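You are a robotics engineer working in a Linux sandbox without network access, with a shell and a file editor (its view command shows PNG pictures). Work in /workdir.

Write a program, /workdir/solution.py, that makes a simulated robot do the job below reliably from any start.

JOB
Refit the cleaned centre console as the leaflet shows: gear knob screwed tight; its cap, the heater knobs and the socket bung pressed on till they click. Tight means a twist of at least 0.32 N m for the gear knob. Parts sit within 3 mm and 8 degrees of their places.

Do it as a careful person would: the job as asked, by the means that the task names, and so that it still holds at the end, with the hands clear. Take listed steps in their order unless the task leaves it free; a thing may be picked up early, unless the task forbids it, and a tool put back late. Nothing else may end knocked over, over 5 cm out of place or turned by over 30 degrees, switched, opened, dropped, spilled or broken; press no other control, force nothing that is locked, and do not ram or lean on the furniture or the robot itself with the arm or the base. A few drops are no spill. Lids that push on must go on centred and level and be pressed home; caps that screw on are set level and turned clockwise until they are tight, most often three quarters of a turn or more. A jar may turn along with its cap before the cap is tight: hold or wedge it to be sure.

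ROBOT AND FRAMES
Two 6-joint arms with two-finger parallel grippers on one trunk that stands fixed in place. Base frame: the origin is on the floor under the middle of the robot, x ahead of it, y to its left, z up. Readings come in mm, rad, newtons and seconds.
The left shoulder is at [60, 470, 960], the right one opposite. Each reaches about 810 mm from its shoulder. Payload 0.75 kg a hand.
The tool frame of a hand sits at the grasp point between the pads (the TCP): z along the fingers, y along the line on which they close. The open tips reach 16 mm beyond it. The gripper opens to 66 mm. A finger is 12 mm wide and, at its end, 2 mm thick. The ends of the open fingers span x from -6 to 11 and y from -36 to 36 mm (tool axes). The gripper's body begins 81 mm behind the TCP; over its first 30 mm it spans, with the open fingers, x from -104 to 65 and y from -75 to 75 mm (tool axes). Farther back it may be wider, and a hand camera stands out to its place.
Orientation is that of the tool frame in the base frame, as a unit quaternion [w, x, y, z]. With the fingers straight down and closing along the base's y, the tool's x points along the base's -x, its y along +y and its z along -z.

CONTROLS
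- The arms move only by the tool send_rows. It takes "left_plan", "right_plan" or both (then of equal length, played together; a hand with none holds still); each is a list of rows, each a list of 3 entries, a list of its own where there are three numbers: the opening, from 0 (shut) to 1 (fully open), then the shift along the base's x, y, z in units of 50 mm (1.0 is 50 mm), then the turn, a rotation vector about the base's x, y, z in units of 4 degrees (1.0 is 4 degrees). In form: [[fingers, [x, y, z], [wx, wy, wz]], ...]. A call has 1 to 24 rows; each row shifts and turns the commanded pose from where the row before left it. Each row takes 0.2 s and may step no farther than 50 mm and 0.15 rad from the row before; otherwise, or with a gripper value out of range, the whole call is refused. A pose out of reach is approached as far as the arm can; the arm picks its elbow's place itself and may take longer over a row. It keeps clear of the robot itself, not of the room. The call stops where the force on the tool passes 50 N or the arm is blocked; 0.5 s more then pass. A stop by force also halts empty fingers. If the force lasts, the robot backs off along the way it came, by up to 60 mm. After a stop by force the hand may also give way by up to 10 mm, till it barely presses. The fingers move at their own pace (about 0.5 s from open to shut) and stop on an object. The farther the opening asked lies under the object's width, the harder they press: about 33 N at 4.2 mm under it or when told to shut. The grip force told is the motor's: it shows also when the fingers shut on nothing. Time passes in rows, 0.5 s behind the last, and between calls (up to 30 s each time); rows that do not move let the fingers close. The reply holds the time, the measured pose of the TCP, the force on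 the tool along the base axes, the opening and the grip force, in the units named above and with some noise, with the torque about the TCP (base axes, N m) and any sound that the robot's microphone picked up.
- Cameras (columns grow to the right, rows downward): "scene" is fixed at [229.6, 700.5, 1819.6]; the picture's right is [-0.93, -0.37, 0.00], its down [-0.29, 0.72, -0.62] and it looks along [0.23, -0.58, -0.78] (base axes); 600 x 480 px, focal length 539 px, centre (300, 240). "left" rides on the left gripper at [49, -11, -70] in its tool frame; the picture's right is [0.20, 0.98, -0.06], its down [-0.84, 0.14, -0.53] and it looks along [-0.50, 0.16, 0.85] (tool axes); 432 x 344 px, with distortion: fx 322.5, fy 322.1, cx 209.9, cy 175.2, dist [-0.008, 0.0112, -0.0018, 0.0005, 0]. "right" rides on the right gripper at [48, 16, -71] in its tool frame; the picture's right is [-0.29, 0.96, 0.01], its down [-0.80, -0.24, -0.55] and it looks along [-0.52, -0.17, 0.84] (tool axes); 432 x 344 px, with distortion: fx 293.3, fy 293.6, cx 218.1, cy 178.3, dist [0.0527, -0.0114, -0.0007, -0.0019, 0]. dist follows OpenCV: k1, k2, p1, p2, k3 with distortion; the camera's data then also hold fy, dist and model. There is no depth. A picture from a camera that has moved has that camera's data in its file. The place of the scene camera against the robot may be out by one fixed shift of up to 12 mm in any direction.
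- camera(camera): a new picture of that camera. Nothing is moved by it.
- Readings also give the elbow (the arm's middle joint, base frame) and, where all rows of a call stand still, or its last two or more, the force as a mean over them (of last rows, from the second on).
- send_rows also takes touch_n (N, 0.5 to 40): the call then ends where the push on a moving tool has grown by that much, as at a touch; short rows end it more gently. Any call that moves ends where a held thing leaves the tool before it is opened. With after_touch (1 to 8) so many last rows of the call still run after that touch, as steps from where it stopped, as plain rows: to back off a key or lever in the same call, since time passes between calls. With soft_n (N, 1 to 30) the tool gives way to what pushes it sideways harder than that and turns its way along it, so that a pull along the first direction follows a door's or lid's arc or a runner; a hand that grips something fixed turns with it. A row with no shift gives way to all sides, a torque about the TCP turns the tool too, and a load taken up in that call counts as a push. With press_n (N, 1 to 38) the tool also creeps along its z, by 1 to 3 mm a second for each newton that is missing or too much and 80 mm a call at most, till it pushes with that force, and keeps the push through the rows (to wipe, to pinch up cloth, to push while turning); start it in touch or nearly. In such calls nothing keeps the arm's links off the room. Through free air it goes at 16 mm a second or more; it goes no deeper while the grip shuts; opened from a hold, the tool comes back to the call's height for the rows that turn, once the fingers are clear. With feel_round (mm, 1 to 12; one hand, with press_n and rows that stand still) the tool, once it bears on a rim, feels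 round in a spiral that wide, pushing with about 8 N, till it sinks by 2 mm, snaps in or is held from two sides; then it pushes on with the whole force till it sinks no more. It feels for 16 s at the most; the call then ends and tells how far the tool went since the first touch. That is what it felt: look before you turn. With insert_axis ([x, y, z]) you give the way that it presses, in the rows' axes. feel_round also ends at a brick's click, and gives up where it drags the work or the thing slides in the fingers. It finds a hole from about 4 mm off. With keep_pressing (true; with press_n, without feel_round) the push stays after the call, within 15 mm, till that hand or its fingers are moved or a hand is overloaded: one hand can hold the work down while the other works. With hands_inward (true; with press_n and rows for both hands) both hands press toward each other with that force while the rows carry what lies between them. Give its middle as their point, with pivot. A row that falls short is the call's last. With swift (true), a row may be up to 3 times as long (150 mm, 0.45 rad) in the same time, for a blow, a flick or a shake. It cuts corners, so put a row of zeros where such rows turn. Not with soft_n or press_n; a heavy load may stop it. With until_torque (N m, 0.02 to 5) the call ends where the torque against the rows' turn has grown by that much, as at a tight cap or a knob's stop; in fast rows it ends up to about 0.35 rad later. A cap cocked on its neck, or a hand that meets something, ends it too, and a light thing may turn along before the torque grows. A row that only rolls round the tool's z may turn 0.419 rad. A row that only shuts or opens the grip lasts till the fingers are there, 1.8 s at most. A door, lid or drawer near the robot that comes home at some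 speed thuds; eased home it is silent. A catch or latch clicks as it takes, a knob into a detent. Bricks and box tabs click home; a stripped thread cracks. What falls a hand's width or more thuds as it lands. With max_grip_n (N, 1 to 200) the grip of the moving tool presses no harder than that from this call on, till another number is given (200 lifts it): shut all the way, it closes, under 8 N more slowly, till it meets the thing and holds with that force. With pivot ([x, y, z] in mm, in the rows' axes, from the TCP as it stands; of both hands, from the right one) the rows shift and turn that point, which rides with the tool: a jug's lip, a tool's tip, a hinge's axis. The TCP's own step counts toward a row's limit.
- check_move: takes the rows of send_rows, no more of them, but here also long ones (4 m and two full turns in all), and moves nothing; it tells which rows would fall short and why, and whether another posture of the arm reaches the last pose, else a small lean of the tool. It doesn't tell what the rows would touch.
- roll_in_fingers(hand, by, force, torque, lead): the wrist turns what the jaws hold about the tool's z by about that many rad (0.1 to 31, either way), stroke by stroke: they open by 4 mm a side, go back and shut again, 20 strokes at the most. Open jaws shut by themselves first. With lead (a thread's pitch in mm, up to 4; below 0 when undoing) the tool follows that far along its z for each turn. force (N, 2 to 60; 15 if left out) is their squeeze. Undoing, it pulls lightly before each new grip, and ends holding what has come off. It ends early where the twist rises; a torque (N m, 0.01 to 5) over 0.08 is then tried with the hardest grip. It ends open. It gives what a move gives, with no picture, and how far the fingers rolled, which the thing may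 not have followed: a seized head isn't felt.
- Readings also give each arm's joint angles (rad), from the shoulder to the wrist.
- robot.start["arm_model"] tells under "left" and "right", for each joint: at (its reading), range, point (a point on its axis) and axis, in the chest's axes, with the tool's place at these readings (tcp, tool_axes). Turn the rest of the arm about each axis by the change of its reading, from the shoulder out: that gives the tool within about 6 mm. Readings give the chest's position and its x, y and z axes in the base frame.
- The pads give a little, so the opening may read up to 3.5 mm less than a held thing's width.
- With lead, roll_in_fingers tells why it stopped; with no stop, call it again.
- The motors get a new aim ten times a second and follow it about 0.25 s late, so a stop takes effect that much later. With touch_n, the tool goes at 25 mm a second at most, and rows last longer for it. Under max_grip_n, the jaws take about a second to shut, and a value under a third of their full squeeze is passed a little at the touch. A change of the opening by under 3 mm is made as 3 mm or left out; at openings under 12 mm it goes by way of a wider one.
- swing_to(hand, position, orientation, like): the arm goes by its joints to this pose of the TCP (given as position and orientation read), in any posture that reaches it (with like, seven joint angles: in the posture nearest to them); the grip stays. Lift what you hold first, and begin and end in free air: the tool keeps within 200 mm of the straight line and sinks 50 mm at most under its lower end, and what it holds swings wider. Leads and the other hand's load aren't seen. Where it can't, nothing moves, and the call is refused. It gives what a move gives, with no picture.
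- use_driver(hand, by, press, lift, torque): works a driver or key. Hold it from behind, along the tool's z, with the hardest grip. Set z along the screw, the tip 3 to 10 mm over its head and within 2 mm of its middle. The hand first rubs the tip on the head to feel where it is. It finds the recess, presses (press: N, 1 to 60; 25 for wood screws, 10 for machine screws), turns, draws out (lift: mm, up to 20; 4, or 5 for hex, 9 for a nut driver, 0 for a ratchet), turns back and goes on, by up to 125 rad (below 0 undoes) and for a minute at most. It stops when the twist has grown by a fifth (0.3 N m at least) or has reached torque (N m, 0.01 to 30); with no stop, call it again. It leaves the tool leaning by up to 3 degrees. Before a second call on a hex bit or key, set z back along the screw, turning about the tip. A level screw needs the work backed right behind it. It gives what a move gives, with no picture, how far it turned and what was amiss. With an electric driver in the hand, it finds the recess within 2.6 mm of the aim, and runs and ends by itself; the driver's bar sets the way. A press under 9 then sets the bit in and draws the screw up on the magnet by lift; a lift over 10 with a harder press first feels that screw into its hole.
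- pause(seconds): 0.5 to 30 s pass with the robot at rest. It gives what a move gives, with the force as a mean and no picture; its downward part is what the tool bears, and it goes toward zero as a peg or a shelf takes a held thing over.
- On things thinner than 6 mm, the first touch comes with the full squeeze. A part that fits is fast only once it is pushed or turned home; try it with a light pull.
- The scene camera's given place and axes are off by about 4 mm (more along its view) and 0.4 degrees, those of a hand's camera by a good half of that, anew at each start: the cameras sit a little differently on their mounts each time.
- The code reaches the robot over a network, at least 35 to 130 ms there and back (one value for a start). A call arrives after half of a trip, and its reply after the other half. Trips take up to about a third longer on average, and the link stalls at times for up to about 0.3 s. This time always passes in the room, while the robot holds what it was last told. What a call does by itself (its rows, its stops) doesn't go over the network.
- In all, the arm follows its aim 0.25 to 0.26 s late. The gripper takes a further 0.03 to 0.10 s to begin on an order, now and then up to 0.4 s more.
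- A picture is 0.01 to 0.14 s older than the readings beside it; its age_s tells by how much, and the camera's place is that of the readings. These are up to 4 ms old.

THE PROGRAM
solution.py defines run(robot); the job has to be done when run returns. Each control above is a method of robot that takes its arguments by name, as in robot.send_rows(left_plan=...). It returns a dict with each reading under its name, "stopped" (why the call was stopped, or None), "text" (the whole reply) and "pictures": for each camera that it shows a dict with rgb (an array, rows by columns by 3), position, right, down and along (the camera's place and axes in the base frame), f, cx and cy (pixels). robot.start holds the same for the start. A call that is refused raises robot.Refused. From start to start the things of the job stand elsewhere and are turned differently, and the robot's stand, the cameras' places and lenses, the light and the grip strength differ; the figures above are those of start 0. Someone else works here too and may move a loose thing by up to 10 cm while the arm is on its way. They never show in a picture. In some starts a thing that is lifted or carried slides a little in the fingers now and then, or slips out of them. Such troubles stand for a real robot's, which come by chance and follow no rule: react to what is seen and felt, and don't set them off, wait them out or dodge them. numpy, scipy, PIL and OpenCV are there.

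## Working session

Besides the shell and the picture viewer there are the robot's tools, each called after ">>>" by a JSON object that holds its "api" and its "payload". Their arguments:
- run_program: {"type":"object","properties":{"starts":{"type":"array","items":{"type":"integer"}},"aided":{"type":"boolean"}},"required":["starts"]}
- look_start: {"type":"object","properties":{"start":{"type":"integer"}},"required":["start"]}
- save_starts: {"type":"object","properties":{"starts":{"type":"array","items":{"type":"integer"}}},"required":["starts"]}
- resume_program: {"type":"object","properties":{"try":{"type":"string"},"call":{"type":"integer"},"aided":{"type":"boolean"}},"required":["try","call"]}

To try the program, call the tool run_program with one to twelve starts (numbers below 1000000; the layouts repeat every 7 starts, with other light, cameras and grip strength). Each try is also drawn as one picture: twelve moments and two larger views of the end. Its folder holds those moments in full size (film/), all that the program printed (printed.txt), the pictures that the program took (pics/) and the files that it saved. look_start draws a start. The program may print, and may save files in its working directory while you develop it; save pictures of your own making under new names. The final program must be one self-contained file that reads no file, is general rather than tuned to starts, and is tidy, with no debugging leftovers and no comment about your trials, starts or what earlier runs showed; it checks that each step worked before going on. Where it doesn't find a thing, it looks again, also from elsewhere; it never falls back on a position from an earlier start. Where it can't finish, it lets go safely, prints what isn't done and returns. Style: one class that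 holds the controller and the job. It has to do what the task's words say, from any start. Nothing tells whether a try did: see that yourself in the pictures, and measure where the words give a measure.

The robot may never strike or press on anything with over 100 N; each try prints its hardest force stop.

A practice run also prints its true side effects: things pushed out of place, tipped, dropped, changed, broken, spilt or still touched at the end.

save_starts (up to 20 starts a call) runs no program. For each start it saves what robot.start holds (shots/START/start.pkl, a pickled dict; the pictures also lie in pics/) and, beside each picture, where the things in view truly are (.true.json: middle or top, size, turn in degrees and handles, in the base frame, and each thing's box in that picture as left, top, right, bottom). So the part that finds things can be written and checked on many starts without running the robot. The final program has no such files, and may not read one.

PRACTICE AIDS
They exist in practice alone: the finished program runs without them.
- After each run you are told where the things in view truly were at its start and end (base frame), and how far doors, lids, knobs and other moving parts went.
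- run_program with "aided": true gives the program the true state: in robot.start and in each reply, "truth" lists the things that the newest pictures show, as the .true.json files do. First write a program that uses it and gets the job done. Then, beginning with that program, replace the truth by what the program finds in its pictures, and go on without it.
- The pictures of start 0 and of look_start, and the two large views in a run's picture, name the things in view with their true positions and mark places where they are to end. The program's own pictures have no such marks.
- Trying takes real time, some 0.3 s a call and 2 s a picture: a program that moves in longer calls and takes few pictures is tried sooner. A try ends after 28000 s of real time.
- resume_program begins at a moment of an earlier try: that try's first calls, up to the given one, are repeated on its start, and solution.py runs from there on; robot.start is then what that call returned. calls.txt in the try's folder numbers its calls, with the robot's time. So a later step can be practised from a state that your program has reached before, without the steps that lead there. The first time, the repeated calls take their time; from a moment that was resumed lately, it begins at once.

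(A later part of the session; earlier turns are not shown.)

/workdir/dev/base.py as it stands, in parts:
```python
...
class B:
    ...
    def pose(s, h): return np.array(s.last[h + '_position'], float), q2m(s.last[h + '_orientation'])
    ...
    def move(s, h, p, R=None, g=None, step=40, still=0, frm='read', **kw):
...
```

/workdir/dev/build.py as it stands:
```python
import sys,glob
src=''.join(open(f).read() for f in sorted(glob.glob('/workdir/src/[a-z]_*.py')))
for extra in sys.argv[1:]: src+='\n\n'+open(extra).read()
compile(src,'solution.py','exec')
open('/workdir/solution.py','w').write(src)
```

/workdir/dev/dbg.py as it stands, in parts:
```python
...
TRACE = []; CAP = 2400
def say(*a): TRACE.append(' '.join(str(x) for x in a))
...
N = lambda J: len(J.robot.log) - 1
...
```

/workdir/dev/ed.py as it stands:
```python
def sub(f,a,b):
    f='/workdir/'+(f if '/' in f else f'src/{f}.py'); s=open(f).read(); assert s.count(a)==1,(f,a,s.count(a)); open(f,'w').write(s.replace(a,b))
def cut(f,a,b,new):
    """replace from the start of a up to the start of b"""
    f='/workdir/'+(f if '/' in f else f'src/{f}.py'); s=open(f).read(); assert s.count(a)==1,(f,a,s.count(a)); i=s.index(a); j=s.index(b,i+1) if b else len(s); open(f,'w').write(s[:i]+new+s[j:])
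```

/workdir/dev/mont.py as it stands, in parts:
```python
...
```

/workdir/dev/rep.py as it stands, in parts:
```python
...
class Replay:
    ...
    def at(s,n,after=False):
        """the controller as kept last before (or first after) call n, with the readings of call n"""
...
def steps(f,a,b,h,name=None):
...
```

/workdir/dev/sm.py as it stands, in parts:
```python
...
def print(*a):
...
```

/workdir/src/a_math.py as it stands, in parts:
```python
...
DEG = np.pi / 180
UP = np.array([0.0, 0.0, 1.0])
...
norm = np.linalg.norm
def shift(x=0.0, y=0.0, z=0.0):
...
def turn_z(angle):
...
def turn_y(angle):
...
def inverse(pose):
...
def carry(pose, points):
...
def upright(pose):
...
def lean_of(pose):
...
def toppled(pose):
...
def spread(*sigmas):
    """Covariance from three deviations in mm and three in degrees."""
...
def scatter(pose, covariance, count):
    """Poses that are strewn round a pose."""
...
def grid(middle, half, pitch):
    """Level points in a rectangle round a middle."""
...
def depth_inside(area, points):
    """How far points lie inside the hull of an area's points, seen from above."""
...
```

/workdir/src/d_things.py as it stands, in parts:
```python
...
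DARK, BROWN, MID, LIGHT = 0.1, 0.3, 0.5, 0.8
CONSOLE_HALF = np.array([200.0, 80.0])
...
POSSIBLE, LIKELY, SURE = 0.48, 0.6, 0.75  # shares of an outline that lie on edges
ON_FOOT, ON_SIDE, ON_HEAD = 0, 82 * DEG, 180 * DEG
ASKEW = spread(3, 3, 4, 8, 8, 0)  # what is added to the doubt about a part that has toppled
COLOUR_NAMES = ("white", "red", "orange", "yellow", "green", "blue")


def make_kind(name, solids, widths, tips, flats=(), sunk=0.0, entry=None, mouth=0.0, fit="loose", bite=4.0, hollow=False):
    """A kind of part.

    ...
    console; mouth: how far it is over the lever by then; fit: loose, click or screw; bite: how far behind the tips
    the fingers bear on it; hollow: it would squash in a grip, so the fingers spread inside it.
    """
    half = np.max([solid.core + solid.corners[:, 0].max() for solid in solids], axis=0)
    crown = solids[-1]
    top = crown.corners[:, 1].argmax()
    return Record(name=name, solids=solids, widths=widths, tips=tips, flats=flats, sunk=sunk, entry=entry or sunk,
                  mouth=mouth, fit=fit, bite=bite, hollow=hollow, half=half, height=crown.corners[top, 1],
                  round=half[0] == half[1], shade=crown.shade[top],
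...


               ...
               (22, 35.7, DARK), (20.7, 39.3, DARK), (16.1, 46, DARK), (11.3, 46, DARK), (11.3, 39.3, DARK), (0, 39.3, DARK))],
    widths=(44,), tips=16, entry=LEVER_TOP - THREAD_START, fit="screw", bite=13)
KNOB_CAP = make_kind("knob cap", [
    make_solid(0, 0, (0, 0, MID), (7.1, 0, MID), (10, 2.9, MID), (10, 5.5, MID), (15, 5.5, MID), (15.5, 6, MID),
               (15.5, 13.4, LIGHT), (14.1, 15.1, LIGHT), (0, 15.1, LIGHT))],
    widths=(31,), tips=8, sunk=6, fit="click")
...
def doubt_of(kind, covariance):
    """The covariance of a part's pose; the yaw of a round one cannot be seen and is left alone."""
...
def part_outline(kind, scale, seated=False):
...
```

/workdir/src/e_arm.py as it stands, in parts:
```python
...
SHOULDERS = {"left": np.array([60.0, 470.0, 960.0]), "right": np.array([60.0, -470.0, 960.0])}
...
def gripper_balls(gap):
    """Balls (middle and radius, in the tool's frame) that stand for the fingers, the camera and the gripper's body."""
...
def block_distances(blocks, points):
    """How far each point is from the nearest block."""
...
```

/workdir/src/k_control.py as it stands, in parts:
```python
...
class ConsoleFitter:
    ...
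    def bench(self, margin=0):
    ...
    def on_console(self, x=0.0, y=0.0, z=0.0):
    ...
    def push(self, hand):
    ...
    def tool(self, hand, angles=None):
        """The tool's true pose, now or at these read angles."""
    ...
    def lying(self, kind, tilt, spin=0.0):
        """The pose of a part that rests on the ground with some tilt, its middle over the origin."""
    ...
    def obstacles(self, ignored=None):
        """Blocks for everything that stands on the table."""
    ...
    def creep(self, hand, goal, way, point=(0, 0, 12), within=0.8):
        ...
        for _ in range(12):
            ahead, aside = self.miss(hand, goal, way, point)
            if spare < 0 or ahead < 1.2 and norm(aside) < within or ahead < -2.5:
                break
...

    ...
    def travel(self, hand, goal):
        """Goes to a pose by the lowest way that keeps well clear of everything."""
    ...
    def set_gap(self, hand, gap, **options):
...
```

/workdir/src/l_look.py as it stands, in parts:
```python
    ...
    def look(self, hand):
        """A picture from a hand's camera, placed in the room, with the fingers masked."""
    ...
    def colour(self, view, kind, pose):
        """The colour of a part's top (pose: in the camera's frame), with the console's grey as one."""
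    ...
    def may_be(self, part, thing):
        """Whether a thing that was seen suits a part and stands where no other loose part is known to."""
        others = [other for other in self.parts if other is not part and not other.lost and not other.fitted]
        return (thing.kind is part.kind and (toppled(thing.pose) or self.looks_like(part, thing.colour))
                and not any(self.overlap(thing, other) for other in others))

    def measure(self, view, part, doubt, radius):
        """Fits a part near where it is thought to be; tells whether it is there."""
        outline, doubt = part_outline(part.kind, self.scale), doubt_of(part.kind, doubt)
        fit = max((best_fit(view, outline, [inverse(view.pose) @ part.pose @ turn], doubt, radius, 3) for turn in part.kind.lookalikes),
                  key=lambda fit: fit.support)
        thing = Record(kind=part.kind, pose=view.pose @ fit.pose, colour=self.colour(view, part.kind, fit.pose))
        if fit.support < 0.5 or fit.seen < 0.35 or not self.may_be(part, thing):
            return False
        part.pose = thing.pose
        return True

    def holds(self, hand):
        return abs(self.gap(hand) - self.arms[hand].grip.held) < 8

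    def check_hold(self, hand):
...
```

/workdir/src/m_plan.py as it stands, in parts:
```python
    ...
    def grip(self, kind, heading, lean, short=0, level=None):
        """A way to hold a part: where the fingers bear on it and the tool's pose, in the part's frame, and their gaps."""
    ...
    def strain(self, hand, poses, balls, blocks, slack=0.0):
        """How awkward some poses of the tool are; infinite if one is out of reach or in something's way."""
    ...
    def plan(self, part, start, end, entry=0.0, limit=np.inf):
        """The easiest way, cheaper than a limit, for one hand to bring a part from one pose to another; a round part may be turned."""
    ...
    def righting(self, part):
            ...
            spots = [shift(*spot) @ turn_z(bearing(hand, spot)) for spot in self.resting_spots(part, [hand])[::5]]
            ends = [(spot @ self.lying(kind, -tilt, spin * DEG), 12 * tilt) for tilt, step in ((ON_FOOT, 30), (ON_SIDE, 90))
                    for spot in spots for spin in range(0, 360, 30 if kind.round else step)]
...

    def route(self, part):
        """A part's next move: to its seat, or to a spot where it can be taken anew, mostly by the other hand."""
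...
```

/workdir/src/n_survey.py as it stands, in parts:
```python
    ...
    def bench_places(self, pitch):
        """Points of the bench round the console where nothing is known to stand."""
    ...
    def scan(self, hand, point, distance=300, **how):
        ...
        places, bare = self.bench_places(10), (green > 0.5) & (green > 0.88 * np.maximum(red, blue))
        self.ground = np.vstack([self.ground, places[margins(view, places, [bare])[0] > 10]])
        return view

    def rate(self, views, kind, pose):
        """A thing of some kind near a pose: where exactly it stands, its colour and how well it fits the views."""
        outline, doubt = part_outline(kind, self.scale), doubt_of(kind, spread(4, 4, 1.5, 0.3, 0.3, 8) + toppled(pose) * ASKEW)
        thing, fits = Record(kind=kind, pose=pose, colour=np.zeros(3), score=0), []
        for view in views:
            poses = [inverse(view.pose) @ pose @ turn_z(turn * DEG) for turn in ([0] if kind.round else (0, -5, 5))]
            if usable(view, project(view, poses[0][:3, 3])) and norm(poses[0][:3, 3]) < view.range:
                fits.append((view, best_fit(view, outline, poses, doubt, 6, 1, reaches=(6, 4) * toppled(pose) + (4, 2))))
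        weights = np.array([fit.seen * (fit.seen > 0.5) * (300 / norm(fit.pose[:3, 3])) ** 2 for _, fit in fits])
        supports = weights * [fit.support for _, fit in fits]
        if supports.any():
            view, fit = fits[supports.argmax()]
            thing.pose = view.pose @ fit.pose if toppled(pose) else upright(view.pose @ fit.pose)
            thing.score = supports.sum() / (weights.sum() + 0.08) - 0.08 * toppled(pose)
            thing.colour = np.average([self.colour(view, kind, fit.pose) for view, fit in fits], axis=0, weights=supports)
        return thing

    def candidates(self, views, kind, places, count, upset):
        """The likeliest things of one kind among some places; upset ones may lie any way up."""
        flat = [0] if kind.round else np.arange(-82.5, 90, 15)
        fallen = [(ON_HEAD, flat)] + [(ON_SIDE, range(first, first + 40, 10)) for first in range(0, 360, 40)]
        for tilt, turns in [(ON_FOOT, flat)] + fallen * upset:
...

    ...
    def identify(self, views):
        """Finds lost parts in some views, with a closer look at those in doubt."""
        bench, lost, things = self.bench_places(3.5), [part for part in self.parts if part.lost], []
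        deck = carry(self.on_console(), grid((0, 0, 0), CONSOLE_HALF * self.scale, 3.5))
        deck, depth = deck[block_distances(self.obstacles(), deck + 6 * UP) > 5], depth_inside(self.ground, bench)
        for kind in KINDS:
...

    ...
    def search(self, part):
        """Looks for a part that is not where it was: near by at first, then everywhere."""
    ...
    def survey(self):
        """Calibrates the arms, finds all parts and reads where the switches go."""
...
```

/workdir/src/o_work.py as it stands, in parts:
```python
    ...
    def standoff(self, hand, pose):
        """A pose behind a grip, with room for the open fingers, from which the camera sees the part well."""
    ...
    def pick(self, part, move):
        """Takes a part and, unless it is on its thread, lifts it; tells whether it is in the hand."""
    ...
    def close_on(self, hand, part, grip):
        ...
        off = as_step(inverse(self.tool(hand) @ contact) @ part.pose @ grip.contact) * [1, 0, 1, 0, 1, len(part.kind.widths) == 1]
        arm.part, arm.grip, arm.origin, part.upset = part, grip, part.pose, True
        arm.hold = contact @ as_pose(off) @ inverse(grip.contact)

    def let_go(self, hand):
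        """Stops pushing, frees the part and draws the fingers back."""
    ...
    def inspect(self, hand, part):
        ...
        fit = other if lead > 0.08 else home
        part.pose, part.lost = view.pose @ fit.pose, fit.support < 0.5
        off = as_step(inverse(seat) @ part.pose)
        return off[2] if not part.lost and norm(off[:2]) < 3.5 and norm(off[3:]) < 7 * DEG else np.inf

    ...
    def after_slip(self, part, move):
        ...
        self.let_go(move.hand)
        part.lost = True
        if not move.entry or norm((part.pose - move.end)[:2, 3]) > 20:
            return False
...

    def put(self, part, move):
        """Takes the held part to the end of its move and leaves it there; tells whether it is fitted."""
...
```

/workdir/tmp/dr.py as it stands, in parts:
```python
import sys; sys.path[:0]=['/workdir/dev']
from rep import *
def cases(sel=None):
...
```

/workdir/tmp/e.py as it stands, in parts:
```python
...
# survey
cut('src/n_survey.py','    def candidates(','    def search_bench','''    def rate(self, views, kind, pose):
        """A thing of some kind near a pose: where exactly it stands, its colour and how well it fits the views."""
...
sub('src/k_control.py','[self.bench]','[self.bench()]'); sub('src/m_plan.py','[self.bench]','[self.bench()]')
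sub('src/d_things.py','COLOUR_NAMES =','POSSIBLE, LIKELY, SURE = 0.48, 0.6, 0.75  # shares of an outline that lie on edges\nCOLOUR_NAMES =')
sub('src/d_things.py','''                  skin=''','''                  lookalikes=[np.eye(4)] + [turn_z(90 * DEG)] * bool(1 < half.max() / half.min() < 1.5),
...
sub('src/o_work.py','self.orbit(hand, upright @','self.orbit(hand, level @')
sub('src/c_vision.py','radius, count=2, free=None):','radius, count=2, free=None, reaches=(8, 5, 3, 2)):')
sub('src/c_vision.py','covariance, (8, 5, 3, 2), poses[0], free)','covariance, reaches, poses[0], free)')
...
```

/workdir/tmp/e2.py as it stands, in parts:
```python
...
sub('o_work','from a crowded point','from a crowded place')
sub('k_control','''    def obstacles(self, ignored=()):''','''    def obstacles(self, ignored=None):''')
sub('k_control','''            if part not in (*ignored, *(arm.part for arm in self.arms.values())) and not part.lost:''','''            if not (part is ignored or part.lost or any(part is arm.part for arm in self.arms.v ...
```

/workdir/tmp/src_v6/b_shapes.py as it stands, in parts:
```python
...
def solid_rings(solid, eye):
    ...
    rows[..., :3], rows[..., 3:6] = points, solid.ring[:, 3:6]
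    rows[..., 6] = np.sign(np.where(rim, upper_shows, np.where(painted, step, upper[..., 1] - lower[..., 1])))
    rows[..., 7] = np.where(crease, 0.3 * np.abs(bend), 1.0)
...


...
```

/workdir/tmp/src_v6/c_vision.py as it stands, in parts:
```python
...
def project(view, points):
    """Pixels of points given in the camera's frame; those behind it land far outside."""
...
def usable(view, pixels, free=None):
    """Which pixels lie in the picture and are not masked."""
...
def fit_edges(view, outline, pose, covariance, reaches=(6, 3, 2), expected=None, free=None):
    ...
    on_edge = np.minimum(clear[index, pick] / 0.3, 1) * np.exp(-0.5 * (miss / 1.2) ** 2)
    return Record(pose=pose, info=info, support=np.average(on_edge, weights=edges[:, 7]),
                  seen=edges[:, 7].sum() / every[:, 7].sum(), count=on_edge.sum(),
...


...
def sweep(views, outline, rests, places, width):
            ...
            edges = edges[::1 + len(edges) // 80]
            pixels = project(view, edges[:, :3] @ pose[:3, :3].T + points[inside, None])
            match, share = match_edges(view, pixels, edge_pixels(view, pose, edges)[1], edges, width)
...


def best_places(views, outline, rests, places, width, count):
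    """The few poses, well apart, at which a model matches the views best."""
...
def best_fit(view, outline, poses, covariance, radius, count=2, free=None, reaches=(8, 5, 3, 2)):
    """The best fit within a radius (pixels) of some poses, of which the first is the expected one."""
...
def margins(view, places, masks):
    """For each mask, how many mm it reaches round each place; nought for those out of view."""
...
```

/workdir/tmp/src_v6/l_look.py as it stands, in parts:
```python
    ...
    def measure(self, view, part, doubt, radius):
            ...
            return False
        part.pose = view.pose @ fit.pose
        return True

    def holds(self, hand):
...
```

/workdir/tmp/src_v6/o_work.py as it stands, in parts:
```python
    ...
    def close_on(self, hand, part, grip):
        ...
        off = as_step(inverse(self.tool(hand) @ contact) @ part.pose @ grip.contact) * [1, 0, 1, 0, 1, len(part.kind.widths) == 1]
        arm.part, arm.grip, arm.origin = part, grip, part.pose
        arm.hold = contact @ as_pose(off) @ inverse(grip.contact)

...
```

View /workdir/tmp/a.png

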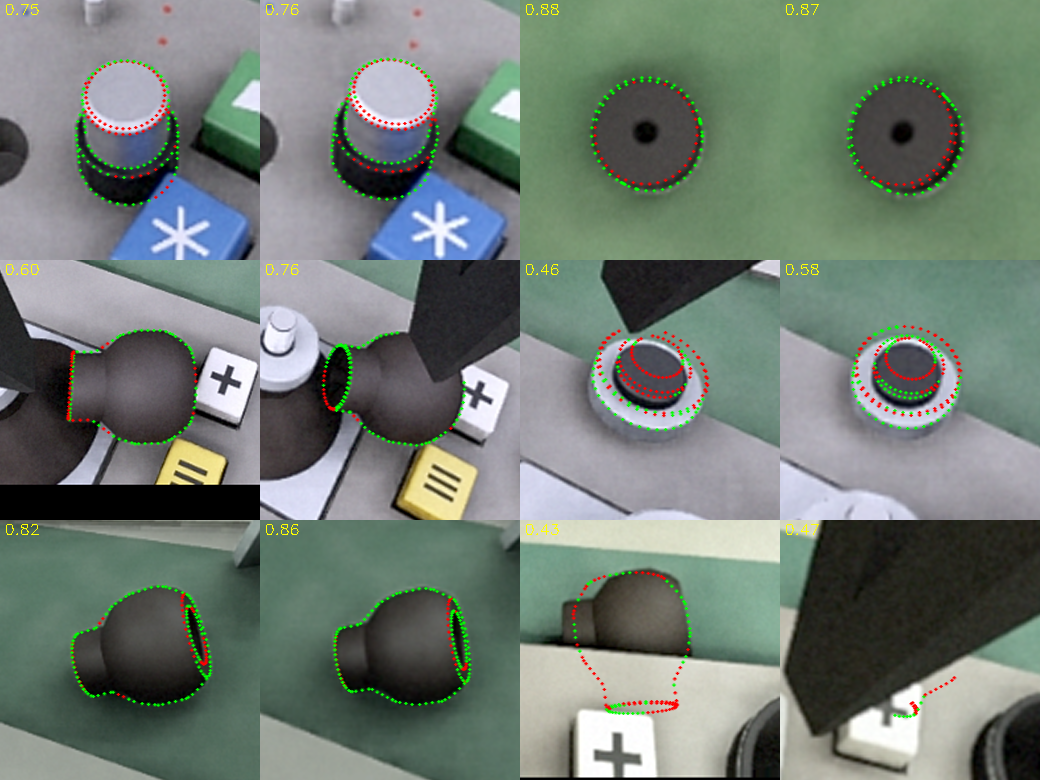

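```bash
cd /workdir; cat > tmp/e1.py <<'E'
import sys; sys.path[:0]=['/workdir/dev']
from ed import *
sub('d_things','(0, 0, MID), (7.1, 0, MID), (10, 2.9, MID), (10, 5.5, MID)','(0, 0, DARK), (8, 0, DARK), (10, 2, DARK), (10, 5.5, MID)')
sub('n_survey','''        self.ground = np.vstack([self.ground, places[margins(view, places, [bare])[0] > 10]])
''','''        self.ground = np.unique(np.vstack([self.ground, places[margins(view, places, [bare])[0] > 10]]), axis=0)
''')
cut('n_survey','''    def rate(self, views''','''    def candidates(''','''    def rate(self, views, kind, pose):
        """A thing of some kind near a pose: where exactly it stands, its colour and how well it fits the views."""
        outline, doubt = part_outline(kind, self.scale), doubt_of(kind, spread(4, 4, 1.5, 0.3, 0.3, 8) + toppled(pose) * ASKEW)
        starts = [pose @ turn_z(turn * DEG) for turn in ([0] if kind.round else (0, -5, 5))] + scatter(pose, doubt, 12 * toppled(pose))
        thing, fits = Record(kind=kind, pose=pose, colour=np.zeros(3), score=0), []
        for view in views:
            poses = [inverse(view.pose) @ start for start in starts]
            if usable(view, project(view, poses[0][:3, 3])) and norm(poses[0][:3, 3]) < view.range:
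                fits.append((view, best_fit(view, outline, poses, doubt, *((12, 2) if toppled(pose) else (6, 1)), reaches=(4, 2))))
        weights = np.array([fit.seen * (fit.seen > 0.5) * (300 / norm(fit.pose[:3, 3])) ** 2 for _, fit in fits])
        supports = weights * [fit.support for _, fit in fits]
        if supports.any():
            view, fit = fits[supports.argmax()]
            thing.pose = view.pose @ fit.pose if toppled(pose) else upright(view.pose @ fit.pose)
            thing.score = supports.sum() / (weights.sum() + 0.08) - ODD * toppled(pose)
            thing.colour = np.average([self.colour(view, kind, fit.pose) for view, fit in fits], axis=0, weights=supports)
        return thing

''')
sub('d_things','''ASKEW = spread(3, 3, 4, 8, 8, 0)  # what is added to the doubt about a part that has toppled
''','''ASKEW, ODD = spread(0, 0, 4, 11, 11, 0), 0.07  # a toppled part's pose is more in doubt, and it must fit that much better
''')
sub('n_survey','''        deck = carry(self.on_console(), grid((0, 0, 0), CONSOLE_HALF * self.scale, 3.5))
''','''        deck = np.vstack([carry(self.on_console(z=z), grid((0, 0, 0), CONSOLE_HALF * self.scale, 4)) for z in (0, 12)])
''')
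sub('l_look','''        """Whether a thing that was seen suits a part and stands where no other loose part is known to."""
        others = [other for other in self.parts if other is not part and not other.lost and not other.fitted]
''','''        """Whether a thing that was seen suits a part and is not another one whose place is known."""
        others = [other for other in self.parts
                  if other is not part and not other.lost and (other.kind is part.kind or not other.fitted)]
''')
sub('l_look','''        fit = max((best_fit(view, outline, [inverse(view.pose) @ part.pose @ turn], doubt, radius, 3) for turn in part.kind.lookalikes),
                  key=lambda fit: fit.support)
''','''        turns = part.kind.lookalikes + [self.lying(part.kind, ON_HEAD)] * part.upset
        fit = max((best_fit(view, outline, [inverse(view.pose) @ part.pose @ turn], doubt, radius, 3) for turn in turns),
                  key=lambda fit: fit.support - ODD * toppled(view.pose @ fit.pose))
''')
sub('o_work','''        arm.part, arm.grip, arm.origin, part.upset = part, grip, part.pose, True
''','''        arm.part, arm.grip, arm.origin = part, grip, part.pose
''')
sub('o_work','''        part.lost = True
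        if not move.entry or''','''        part.lost = part.upset = True
        if not move.entry or''')
sub('o_work','''        part.pose, part.lost = view.pose @ fit.pose, fit.support < 0.5
''','''        part.pose = view.pose @ fit.pose
        part.lost = part.upset = fit.support < 0.5
''')
sub('c_vision','support=np.average(on_edge, weights=edges[:, 7])','support=float(np.average(on_edge, weights=edges[:, 7]))')
E
python tmp/e1.py && python dev/build.py dev/dbg.py; cd tmp; cat > a5.py <<'E'
from dr import *
import resource
for s,J,part,t,vs in cases():
    if t['centre'][2]<500: continue
    J.scan=lambda *a,**k: min(vs,key=lambda v:norm(v.pose[:3,3]-t['centre']))
    t0=time.time(); part.upset=part.lost=True; J.identify(vs[:3]); c=[l for l in TRACE if 'cand' in l][-1]
    e=carry(part.pose,UP*part.kind.height*J.scale/2)-t['centre']
    ok=not part.lost and norm(e)<18 and abs(lean_of(part.pose)/DEG-t['tilt'])<12
    if not ok or t['tilt']>5: print(s,part.name,t['tilt'],'OK' if ok else 'lost' if part.lost else 'WRONG',e.astype(int),'%.0f'%(lean_of(part.pose)/DEG),'%.0fs'%(time.time()-t0),' '.join(__import__('re').findall(r'0\.\d\d|/\d+',c)))
print(resource.getrusage(0).ru_maxrss/1e3)
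E
python a5.py
```

```text
52 socket bung 180 lost [-14  24   4] 11 5s 0.54 /81 0.52 /82 0.51 /73
52 heater knob 180 WRONG [-1  0  0] 0 2s 0.88 /0 0.80 /176 0.37 /95
52 collar 90 OK [ 1  0 -2] 91 2s 0.77 /91 0.68 /87 0.67 /87
52 gear knob 104 lost [-28  40  61] 25 5s 0.49 /87 0.47 /97 0.46 /83
52 knob cap 180 WRONG [-1  1  0] 0 3s 0.78 /0 0.62 /71 0.57 /0
53 heater knob 139 WRONG [2 3 6] 158 4s 0.70 /168 0.65 /0 0.57 /84
53 coin holder 88 OK [7 2 3] 87 4s 0.73 /87 0.71 /92 0.60 /82
53 collar 138 WRONG [  -2 -133    5] 0 2s 0.67 /0 0.64 /81 0.61 /0
53 knob cap 128 lost [ 17  60 109] 1 6s 0.62 /0 0.58 /0 0.57 /77
54 heater knob 39 WRONG [ 0 -5  6] 0 4s 0.70 /0 0.66 /175 0.55 /95
54 gear knob 69 OK [ 0 -4  0] 81 5s 0.57 /82 0.56 /80 0.52 /80
56 heater knob 84 OK [ 0  1 -3] 84 3s 0.72 /83 0.71 /83 0.46 /95
56 gaiter 13 lost [-6 25 97] 0 13s 0.49 /0 0.45 /0 0.44 /100
57 green switch 75 WRONG [2 9 7] 98 7s 0.71 /67 0.64 /60 0.63 /0
57 collar 0 WRONG [-110  116   53] 88 3s 0.67 /88 0.59 /84 0.57 /0
57 gear knob 74 lost [-113   86  118] 24 5s 0.52 /96 0.46 /100 0.40 /84
806.9
```

```bash
cd /workdir/tmp; cat > a6.py <<'E'
from dr import *
for s,J,part,t,vs in cases([(54,'gear knob'),(52,'gear knob'),(52,'socket bung'),(52,'knob cap')]):
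    k=part.kind; o=part_outline(k,J.scale); vs=vs[:3]
    z=J.table if t['centre'][2]<775 else J.estimate[32]
    pl=grid((*t['centre'][:2],z),(30,30),3.5)
    th=sorted(J.candidates(vs,k,pl,1,True),key=lambda t:-t.score)
    print(s,k.name,t['centre'],t['tilt'], J.table, J.estimate[32])
    for x in th[:3]:
        l=[]
        for _ in range(4):
            l.append('%.2f %s/%.0f'%(x.score,(carry(x.pose,UP*k.height*J.scale/2)-t['centre']).astype(int),lean_of(x.pose)/DEG)); x=J.rate(vs,k,x.pose)
        print('  ',*l)
E
python a6.py
```

```text
52 socket bung [552.0, -55.0, 792.0] 180 734.9505780928196 777.5998356579435
   0.55 [ 15 -21  -6]/87 0.54 [ 15 -22  -5]/83 0.58 [ 16 -20  -3]/83 0.56 [ 16 -20  -3]/88
   0.54 [-15 -17  -6]/87 0.59 [-20 -17  -8]/87 0.46 [-21 -16  -9]/87 0.56 [-21 -16 -10]/87
   0.53 [-16 -17  -6]/86 0.60 [-21 -15  -8]/85 0.53 [-21 -15  -9]/85 0.55 [-19 -17  -8]/87
52 gear knob [542.0, -191.0, 801.0] 104 735.4398682962183 778.0589348720977
   0.50 [-21 -14  -2]/84 0.54 [-26 -15  -3]/86 0.52 [-20 -16  -3]/89 0.54 [-19 -16  -4]/90
   0.49 [-19 -13  -1]/80 0.53 [-20 -15  -3]/83 0.55 [-20 -15  -4]/86 0.56 [-19 -16  -6]/89
   0.48 [ 10 -12  -4]/84 0.50 [ 2 -9 -8]/91 0.46 [ 8 -7 -4]/84 0.49 [  2  -9 -10]/91
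52 knob cap [600.0, -139.0, 785.0] 180 735.3656324262731 777.9932852804301
   0.78 [-1  1  0]/0 0.79 [ 0  1 -1]/0 0.80 [ 0  1 -1]/0 0.81 [ 0  1 -2]/0
   0.56 [5 0 0]/75 0.60 [5 0 0]/74 0.60 [5 0 0]/74 0.61 [ 5  0 -1]/74
   0.53 [3 2 0]/86 0.58 [4 1 0]/75 0.61 [5 0 0]/75 0.62 [5 0 0]/74
54 gear knob [639.0, -36.0, 768.0] 69 750.0898443132945 793.6911618639749
   0.55 [-4 -7  3]/83 0.56 [-4 -7  3]/83 0.57 [-4 -7  3]/83 0.58 [-4 -6  3]/85
   0.54 [ 0 -4  3]/83 0.70 [-1 -4  2]/73 0.75 [ 0 -4  1]/69 0.75 [ 0 -4  1]/69
   0.53 [ -1 -13   2]/87 0.54 [  0 -13   1]/94 0.55 [ -1 -13   2]/94 0.55 [ -1 -13   2]/94
```

```bash
cd /workdir; cat > tmp/e1.py <<'E'
import sys; sys.path[:0]=['/workdir/dev']
from ed import *
sub('d_things','(14.1, 15.1, LIGHT), (0, 15.1, LIGHT)','(14.1, 15, LIGHT), (8, 15.1, LIGHT), (0, 15.1, LIGHT)')
sub('b_shapes','np.where(painted, step, upper[..., 1] - lower[..., 1])','np.where(painted, step, (upper - lower)[..., 1] * eye[2])')
sub('d_things','fit="loose", bite=4.0, hollow=False):','fit="loose", bite=4.0, hollow=False,\n              side=88):')
sub('d_things','''so the fingers spread inside it.
''','''so the fingers spread inside it; side: its tilt (degrees)
    when it lies on its side.
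''')
sub('d_things','hollow=hollow, half=half','hollow=hollow, side=side * DEG, half=half')
sub('d_things','fit="screw", bite=13)','fit="screw", bite=13, side=72)')
sub('d_things','ON_FOOT, ON_SIDE, ON_HEAD = 0, 82 * DEG, 180 * DEG','ON_FOOT, ON_HEAD = 0, 180 * DEG')
sub('n_survey','(ON_SIDE, range','(kind.side, range')
sub('m_plan','(ON_SIDE, 90)','(kind.side, 90)')
E
python tmp/e1.py && python dev/build.py dev/dbg.py; cd tmp; python a6.py | awk 'NR%4==1||NR%4==2'; cat > a7.py <<'E'
from dr import *
R=Replay('032_start52')
idx=None
for l in R.trace:
    w=l.split()
    if w[:1]==['PART']: idx=0 if idx is None else idx+1
    if w[:1]==['measure'] and idx in (7,8,15,13,6,14) and not 1200<int(w[1])<1780:
        J,v=R.view(int(w[1])); p=J.parts[idx]; p.upset=True
        r=J.measure(v,p,spread(8, 8, 1, 0.4, 0.4, 6),40); print(p.name,w[1],'true',w[-1],r,'%.0f'%(lean_of(p.pose)/DEG),TRACE[-1].split(']')[1].split('seen')[0])
E
python a7.py; rm -f o????[mhi].jpg
```

```text
52 socket bung [552.0, -55.0, 792.0] 180 734.9505780928196 777.5998356579435
   0.55 [ 10 -21  -1]/85 0.52 [ 16 -23   0]/80 0.55 [ 13 -22   0]/78 0.56 [ 13 -22   0]/81
52 gear knob [542.0, -191.0, 801.0] 104 735.4398682962183 778.0589348720977
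   0.55 [-18 -18  -7]/75 0.51 [-18 -17  -9]/73 0.54 [-18 -17 -10]/73 0.51 [-20 -18 -13]/77
52 knob cap [600.0, -139.0, 785.0] 180 735.3656324262731 777.9932852804301
   0.78 [-1  1  0]/0 0.80 [ 0  1 -1]/0 0.80 [ 0  1 -1]/0 0.81 [ 0  1 -2]/0
54 gear knob [639.0, -36.0, 768.0] 69 750.0898443132945 793.6911618639749
   0.54 [ 0 -1  0]/85 0.74 [-1 -4  2]/70 0.75 [ 0 -4  1]/69 0.75 [ 0 -4  1]/69
socket bung 526 true 0 True 0  0.91 0.24 0.91 0.42 0.39 0.36 
heater knob 752 true 0 True 0  0.92 0.92 0.92 0.78 0.61 0.78 
heater knob 790 true 0 True 0  0.91 0.91 0.35 0.75 0.47 0.39 
heater knob 838 true 0 True 0  0.95 0.95 0.95 0.71 0.49 0.48 
heater knob 859 true 180 True 180  0.61 0.46 0.45 0.88 0.88 0.88 
heater knob 953 true 180 True 179  0.56 0.45 0.40 0.83 0.55 0.82 
heater knob 1029 true 180 True 1  0.63 0.48 0.40 0.68 0.68 0.67 
heater knob 1108 true 180 True 178  0.54 0.42 0.47 0.63 0.62 0.62 
heater knob 1190 true 180 True 178  0.52 0.45 0.51 0.81 0.50 0.81 
collar 1880 true 0 True 0  0.92 0.92 0.92 0.85 0.77 0.43 
collar 1901 true 90 True 91  0.90 0.71 0.90 0.85 0.70 0.70 
collar 1931 true 90 True 82  0.62 0.63 0.38 0.61 0.39 0.60 
collar 1964 true 90 True 98  0.47 0.33 0.46 0.56 0.56 0.38 
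collar 2001 true 90 True 102  0.46 0.36 0.46 0.49 0.61 0.57 
collar 2032 true 0 True 0  0.92 0.92 0.92 0.64 0.64 0.47 
collar 2066 true 0 True 0  0.94 0.94 0.95 0.69 0.69 0.35 
gear knob 2103 true 0 True 0  0.89 0.90 0.90 0.29 0.34 0.37 
knob cap 2322 true 0 True 0  0.89 0.46 0.89 0.35 0.32 0.30 
knob cap 2347 true 180 False 0  0.74 0.72 0.59 0.76 0.76 0.41 
knob cap 2383 true 180 False 2  0.84 0.52 0.43 0.75 0.73 0.38 
knob cap 2411 true 180 False 4  0.68 0.46 0.42 0.69 0.39 0.69 
knob cap 2440 true 180 False 3  0.78 0.40 0.41 0.69 0.44 0.39 
knob cap 2470 true 180 True 176  0.62 0.42 0.40 0.70 0.51 0.34 
knob cap 2486 true 180 False 4  0.61 0.52 0.40 0.67 0.41 0.47 
knob cap 2507 true 21 False 4  0.36 0.32 0.41 0.32 0.30 0.34 
knob cap 2513 true 21 True 0  0.65 0.65 0.65 0.46 0.36 0.46 
knob cap 2546 true 18 True 20  0.82 0.40 0.82 0.49 0.38 0.49 
knob cap 2557 true 18 True 20  0.83 0.44 0.48 0.48 0.34 0.48 
knob cap 2595 true 175 False 0  0.72 0.52 0.71 0.62 0.62 0.43 
```

```bash
cd /workdir; cat > tmp/e1.py <<'E'
import sys; sys.path[:0]=['/workdir/dev']
from ed import *
cut('l_look','''    def measure(self, view, part''','''    def holds(self, hand):''','''    def measure(self, view, part, doubt, radius):
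        """Fits a part near where it is thought to be; tells whether it is there."""
        kind, things = part.kind, []
        for turn in kind.lookalikes + [self.lying(kind, ON_HEAD)] * part.upset:
            poses = [inverse(view.pose) @ part.pose @ turn]
            fit = best_fit(view, part_outline(kind, self.scale), poses, doubt_of(kind, doubt), radius, 3)
            pose = view.pose @ fit.pose
            thing = Record(kind=kind, pose=pose, colour=self.colour(view, kind, fit.pose), score=fit.support - ODD * toppled(pose))
            if fit.support > 0.5 and fit.seen > 0.35 and self.may_be(part, thing):
                things.append(thing)
        part.pose = max(things, key=lambda thing: thing.score, default=part).pose
        return bool(things)

''')
E
python tmp/e1.py && python dev/build.py dev/dbg.py; cd tmp; cat > a8.py <<'E'
from dr import *
for s,J,part,t,vs in cases([(52,'socket bung'),(52,'knob cap'),(54,'gear knob')]):
    k=part.kind; o=part_outline(k,J.scale); vs=vs[:3]
    z=J.table if t['centre'][2]<775 else J.estimate[32]
    pl=grid((*t['centre'][:2],z),(30,30),3.5)
    rests=[J.lying(k,ON_HEAD)] if t['tilt']>170 else [turn_z(a*DEG)@J.lying(k,k.side) for a in range(0,360,10)]
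    for p in best_places(vs,o,rests,pl,3,2):
        x=J.rate(vs,k,p); c=lambda p:(carry(p,UP*k.height*J.scale/2)-t['centre']).astype(int)
        print(k.name,c(p),'%.2f'%x.score,c(x.pose),'%.0f'%(lean_of(x.pose)/DEG),['%.2f'%best_fit(v,o,[inverse(v.pose)@p],doubt_of(k,spread(4,4,2,3,3,8)),6,1,reaches=(4,2)).support for v in vs])
E
python a8.py
```

```text
socket bung [ -5 -19   0] 0.42 [-12 -20  -5] 169 ['0.51', '0.42', '0.36']
socket bung [ 29 -23   0] 0.46 [ 21 -24  -5] 170 ['0.40', '0.45', '0.40']
knob cap [12  1  0] 0.66 [ 3  1 -2] 178 ['0.46', '0.28']
knob cap [ -5 -30   0] 0.23 [-11 -27  -5] 172 ['0.32', '0.22']
gear knob [ 5 19  1] 0.38 [10  3 -3] 89 ['0.21', '0.24', '0.12']
gear knob [ -5 -23   1] 0.47 [ -9 -10   4] 76 ['0.47', '0.41', '0.22']
```

```bash
cd /workdir; cat > tmp/e1.py <<'E'
import sys; sys.path[:0]=['/workdir/dev']
from ed import *
sub('c_vision','project(view, edges[:, :3] @ pose[:3, :3].T + points[inside, None])','project(view, carry(rest, edges[:, :3]) @ view.pose[:3, :3] + points[inside, None])')
E
python tmp/e1.py && python dev/build.py dev/dbg.py; cd tmp; python a5.py
```

```text
52 socket bung 180 OK [ 0  0 -1] 179 5s 0.79 /179 0.54 /96 0.53 /84
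52 heater knob 180 WRONG [-1  0  0] 0 2s 0.88 /0 0.86 /176 0.42 /97
52 collar 90 OK [-1  0  0] 90 3s 0.75 /90 0.74 /90 0.73 /91
52 gear knob 104 WRONG [ -2 -78   9] 80 5s 0.60 /68 0.59 /82 0.57 /74
52 knob cap 180 lost [-66 -10 107] 2 4s 0.78 /0 0.58 /175 0.57 /0
53 heater knob 139 WRONG [154  19 -48] 168 4s 0.69 /169 0.65 /0 0.64 /175
53 coin holder 88 OK [7 2 3] 88 4s 0.79 /88 0.56 /82 0.53 /0
53 collar 138 WRONG [  -2 -133    5] 0 2s 0.67 /0 0.62 /79 0.61 /0
53 knob cap 128 lost [ 17  60 109] 1 5s 0.62 /0 0.60 /0 0.58 /93
54 heater knob 39 WRONG [ 0 -5  6] 0 5s 0.70 /0 0.63 /165 0.52 /95
54 gear knob 69 OK [ 0 -4  1] 69 5s 0.75 /69 0.74 /70 0.59 /87
56 heater knob 84 OK [ 1  1 -3] 84 3s 0.66 /83 0.66 /83 0.47 /85
56 gaiter 13 lost [-6 25 97] 0 14s 0.58 /177 0.50 /75 0.49 /0
57 green switch 75 OK [4 8 1] 76 7s 0.83 /76 0.76 /79 0.63 /79
57 collar 0 WRONG [-183   98   54] 88 4s 0.69 /88 0.63 /88 0.62 /74
57 gear knob 74 lost [-113   86  118] 24 7s 0.57 /75 0.55 /70 0.54 /67
801.516
```

```bash
cd /workdir; grep "PART socket bung" -A36 runs/032_start53/trace.txt | cut -c1-170 | tail -31; cd tmp; cat > a1.py <<'E'
import sys; sys.path[:0]=['/workdir/dev']
from rep import *
R=Replay('032_start53'); steps(R,468,479,'left'); J=R.at(478); print(J.table, J.tool('left'), J.parts[6].pose)
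E
python a1.py
```

```text
NOTE DROP23/24@354
  SEARCH 357 [411.4  16.1 903.5]
    cand 1 socket bung 6579 0.54@[536 -50 786]/0 0.49@[539 -50 817]/172 0.48@[594 -63 750]/85
    cand 5 socket bung 10355 0.57@[537 -48 787]/0 0.51@[523  95 787]/0 0.49@[604 -54 749]/85
    cand 23 socket bung 16168 0.53@[373 305 770]/172 0.48@[535 102 788]/76 0.46@[490 114 787]/0
  found 436 [392.3 291.7 749.2] tilt 85 
  route 436 left lean -84 cost 19.9 entry 0.0 [432.7 273.3 753.5] 1.1s
    measure 438 True [-3.1  0.3  1.1 -0.9 -4.1  0. ] 0.89 0.89 0.32 seen 1.00 
    creep 445 True 6 -0.2 [-0.   0.1  0. ]
    hold 448 True [-0.   0.2  0.4 -0.2 -0.3  0. ] 0.93 0.93 0.93 seen 0.83 gap 22.4/22.3 
    hold 451 True [ 0.   0.   0.  -0.1 -0.1  0. ] 0.93 0.93 0.93 seen 0.83 gap 22.4/22.3 
    creep 454 True 2 1.0 [-0.3  0.3  0. ]
    sink 457 3 left -0.3 [0.5 0.5] [-4.  3. 18.]
    insert 457 left -0.3
  route 467 left lean 60 cost 6.1 entry 0.0 [420.  280.  743.8] 1.6s
    measure 470 True [ 4.  -3.1  1.8  1.   6.4  0. ] 0.79 0.70 0.58 seen 1.00 
      ! 478  1 (left hand): F 51 N (the readings are from after the stop None
    creep 478 False 7 5.7 [2.5 1.4 0.2]
  route 480 left lean -90 cost 20.4 entry 0.0 [432.7 273.3 753.5] 1.2s
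    measure 483 True [-4.5 -1.9 -1.8 -0.2  1.2 -0. ] 0.87 0.88 0.87 seen 1.00 
    creep 490 True 6 -0.2 [-0.5 -0.4  0. ]
    hold 493 True [ 0.6  0.3 -0.5 -0.  -0.4 -0. ] 0.92 0.93 0.93 seen 0.82 gap 22.4/22.3 
    hold 496 True [ 0.2 -0.   0.1 -0.  -0.3  0. ] 0.91 0.92 0.92 seen 0.82 gap 22.4/22.3 
    creep 501 True 4 0.8 [-0.2 -0.4  0. ]
    sink 503 2 left -1.1 [ 0.3 -0.3] [-5.  2.  4.]
    insert 503 left -1.1
  route 512 left lean 60 cost 6.1 entry 0.0 [420.  280.  743.8] 1.2s
    measure 515 True [ 4.2 -1.1  4.1  1.5  0.8  0. ] 0.82 0.52 0.67 seen 1.00 
      ! 527  1 (left hand): F 54 N (the readings are from after the stop None
    creep 527 False 11 1.9 [ 1.3 -1.2  0.8]
  route 529 left lean -84 cost 19.0 entry 0.0 [432.7 273.3 753.5] 1.1s
468 24 66 [-10.81  -8.72  -8.64] [401.52 271.58 802.77] [ 7. -3. -5.] 65.7 
469 19 66 [ 6.78 23.5  -0.7 ] [414.42 297.81 804.46] [ 8. -2. -4.] 65.7 
470 cam []
471 4 36 [-14.61  -0.45 -43.6 ] [404.15 297.27 769.58] [1. 0. 4.] 36.5 
472 1 36 [ 3.12 -2.55 -4.69] [403.66 297.88 761.39] [-4.  0.  5.] 36.5 
473 1 36 [ 4.52 -4.67 -3.11] [409.75 295.13 758.13] [-4.  2.  5.] 36.5 
474 1 36 [ 1.96 -4.37 -4.11] [412.55 292.   755.53] [-6.  6. 13.] 36.5 
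475 1 36 [ 0.5  -2.7  -3.05] [413.85 291.67 755.19] [-14.  10.  21.] 35.7 
476 1 36 [-0.29 -2.45 -2.84] [414.18 291.7  754.99] [-23.  15.  34.] 35.7 
477 1 36 [-0.5  -2.43 -2.72] [414.25 291.73 755.  ] [-29.  17.  36.] 35.7 
478 1 36 [-0.54 -2.44 -2.71] [414.18 291.31 755.53] [-2.  0.  1.] 36.5 
479 5 36 [-9.71 18.44 42.08] [405.64 309.18 795.35] [ 5. -2. -6.] 36.5 
743.8037134975173 [[  0.83  -0.45   0.32 407.78]
 [ -0.28  -0.85  -0.45 297.52]
 [  0.48   0.28  -0.83 764.11]
 [  0.     0.     0.     1.  ]] [[ -0.12  -0.47  -0.88 432.74]
 [  0.06  -0.88   0.46 273.28]
 [ -0.99  -0.     0.14 753.54]
 [  0.     0.     0.     1.  ]]
```

```bash
cd /workdir; cat > tmp/e1.py <<'E'
import sys; sys.path[:0]=['/workdir/dev']
from ed import *
sub('k_control','if spare < 0 or ahead < 1.2 and norm(aside) < within or ahead < -2.5:','if spare < 0 or ahead < 1.2 and norm(aside) < within or ahead < -2.5 or self.push(hand) > 20:')
E
python tmp/e1.py; cat > dev/topple.py <<'E'
CAP = 1500
def main(J, robot):
    rng = np.random.default_rng(int(robot.start['left_position'][0] * 1000))
    J.survey()
    for n in (14, 14, int(rng.integers(6)), int(rng.choice([7, 15]))):
        part = J.parts[n]; say('PART', part.name, N(J), 'clock', 0)
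        try:
            if part.lost or toppled(part.pose): continue
            move = J.plan(part, part.pose, part.pose)
            if not J.pick(part, move): continue
            h = move.hand; arm = J.arms[h]
            spots = J.bench_places(20); spots = spots[(block_distances(J.obstacles(), spots + UP) > 55) & (depth_inside(J.ground, spots) > 70) & (norm((spots - SHOULDERS[h])[:, :2], axis=1) < 700)]
            for _ in range(500):
                a = rng.uniform(0, 7); pose = shift(*spots[rng.integers(len(spots))] + 22 * UP) @ turn_z(a) @ J.lying(part.kind, rng.uniform(55, 80) * DEG, rng.uniform(0, 7)) @ inverse(arm.hold)
                if J.strain(h, [pose], gripper_balls(66), J.obstacles() + [J.bench(10)]) < 4: break
            J.travel(h, pose); J.set_gap(h, 66); say('NOTE DROP%d' % N(J)); J.let_go(h); part.lost = part.upset = True
            for _ in range(6):
                if part.lost: J.search(part)
                if not toppled(part.pose):
                    move = J.plan(part, part.pose, part.pose); J.travel(move.hand, J.standoff(move.hand, part.pose @ move.grip.pose))
                    part.lost = not J.measure(J.look(move.hand), part, spread(8, 8, 1, .4, .4, 6), 40)
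                    if not part.lost and not toppled(part.pose): say('NOTE UP'); break
                    continue
                move = J.route(part)
                if not move.hand: break
                J.pick(part, move) and J.put(part, move)
        except RuntimeError as e: say('NOTE FAILED', e)
        if part.lost: J.parts[n] = Record(**vars(part)); J.parts[n].lost = False; J.parts[n].pose = turn_y(2)
E
python dev/build.py dev/dbg.py dev/topple.py; rm -f runs/032_*/log.pkl runs/032_*/states.pkl; df -h /workdir | tail -1
```

```text
/dev/vda        252G   24G   58G  29% /
```

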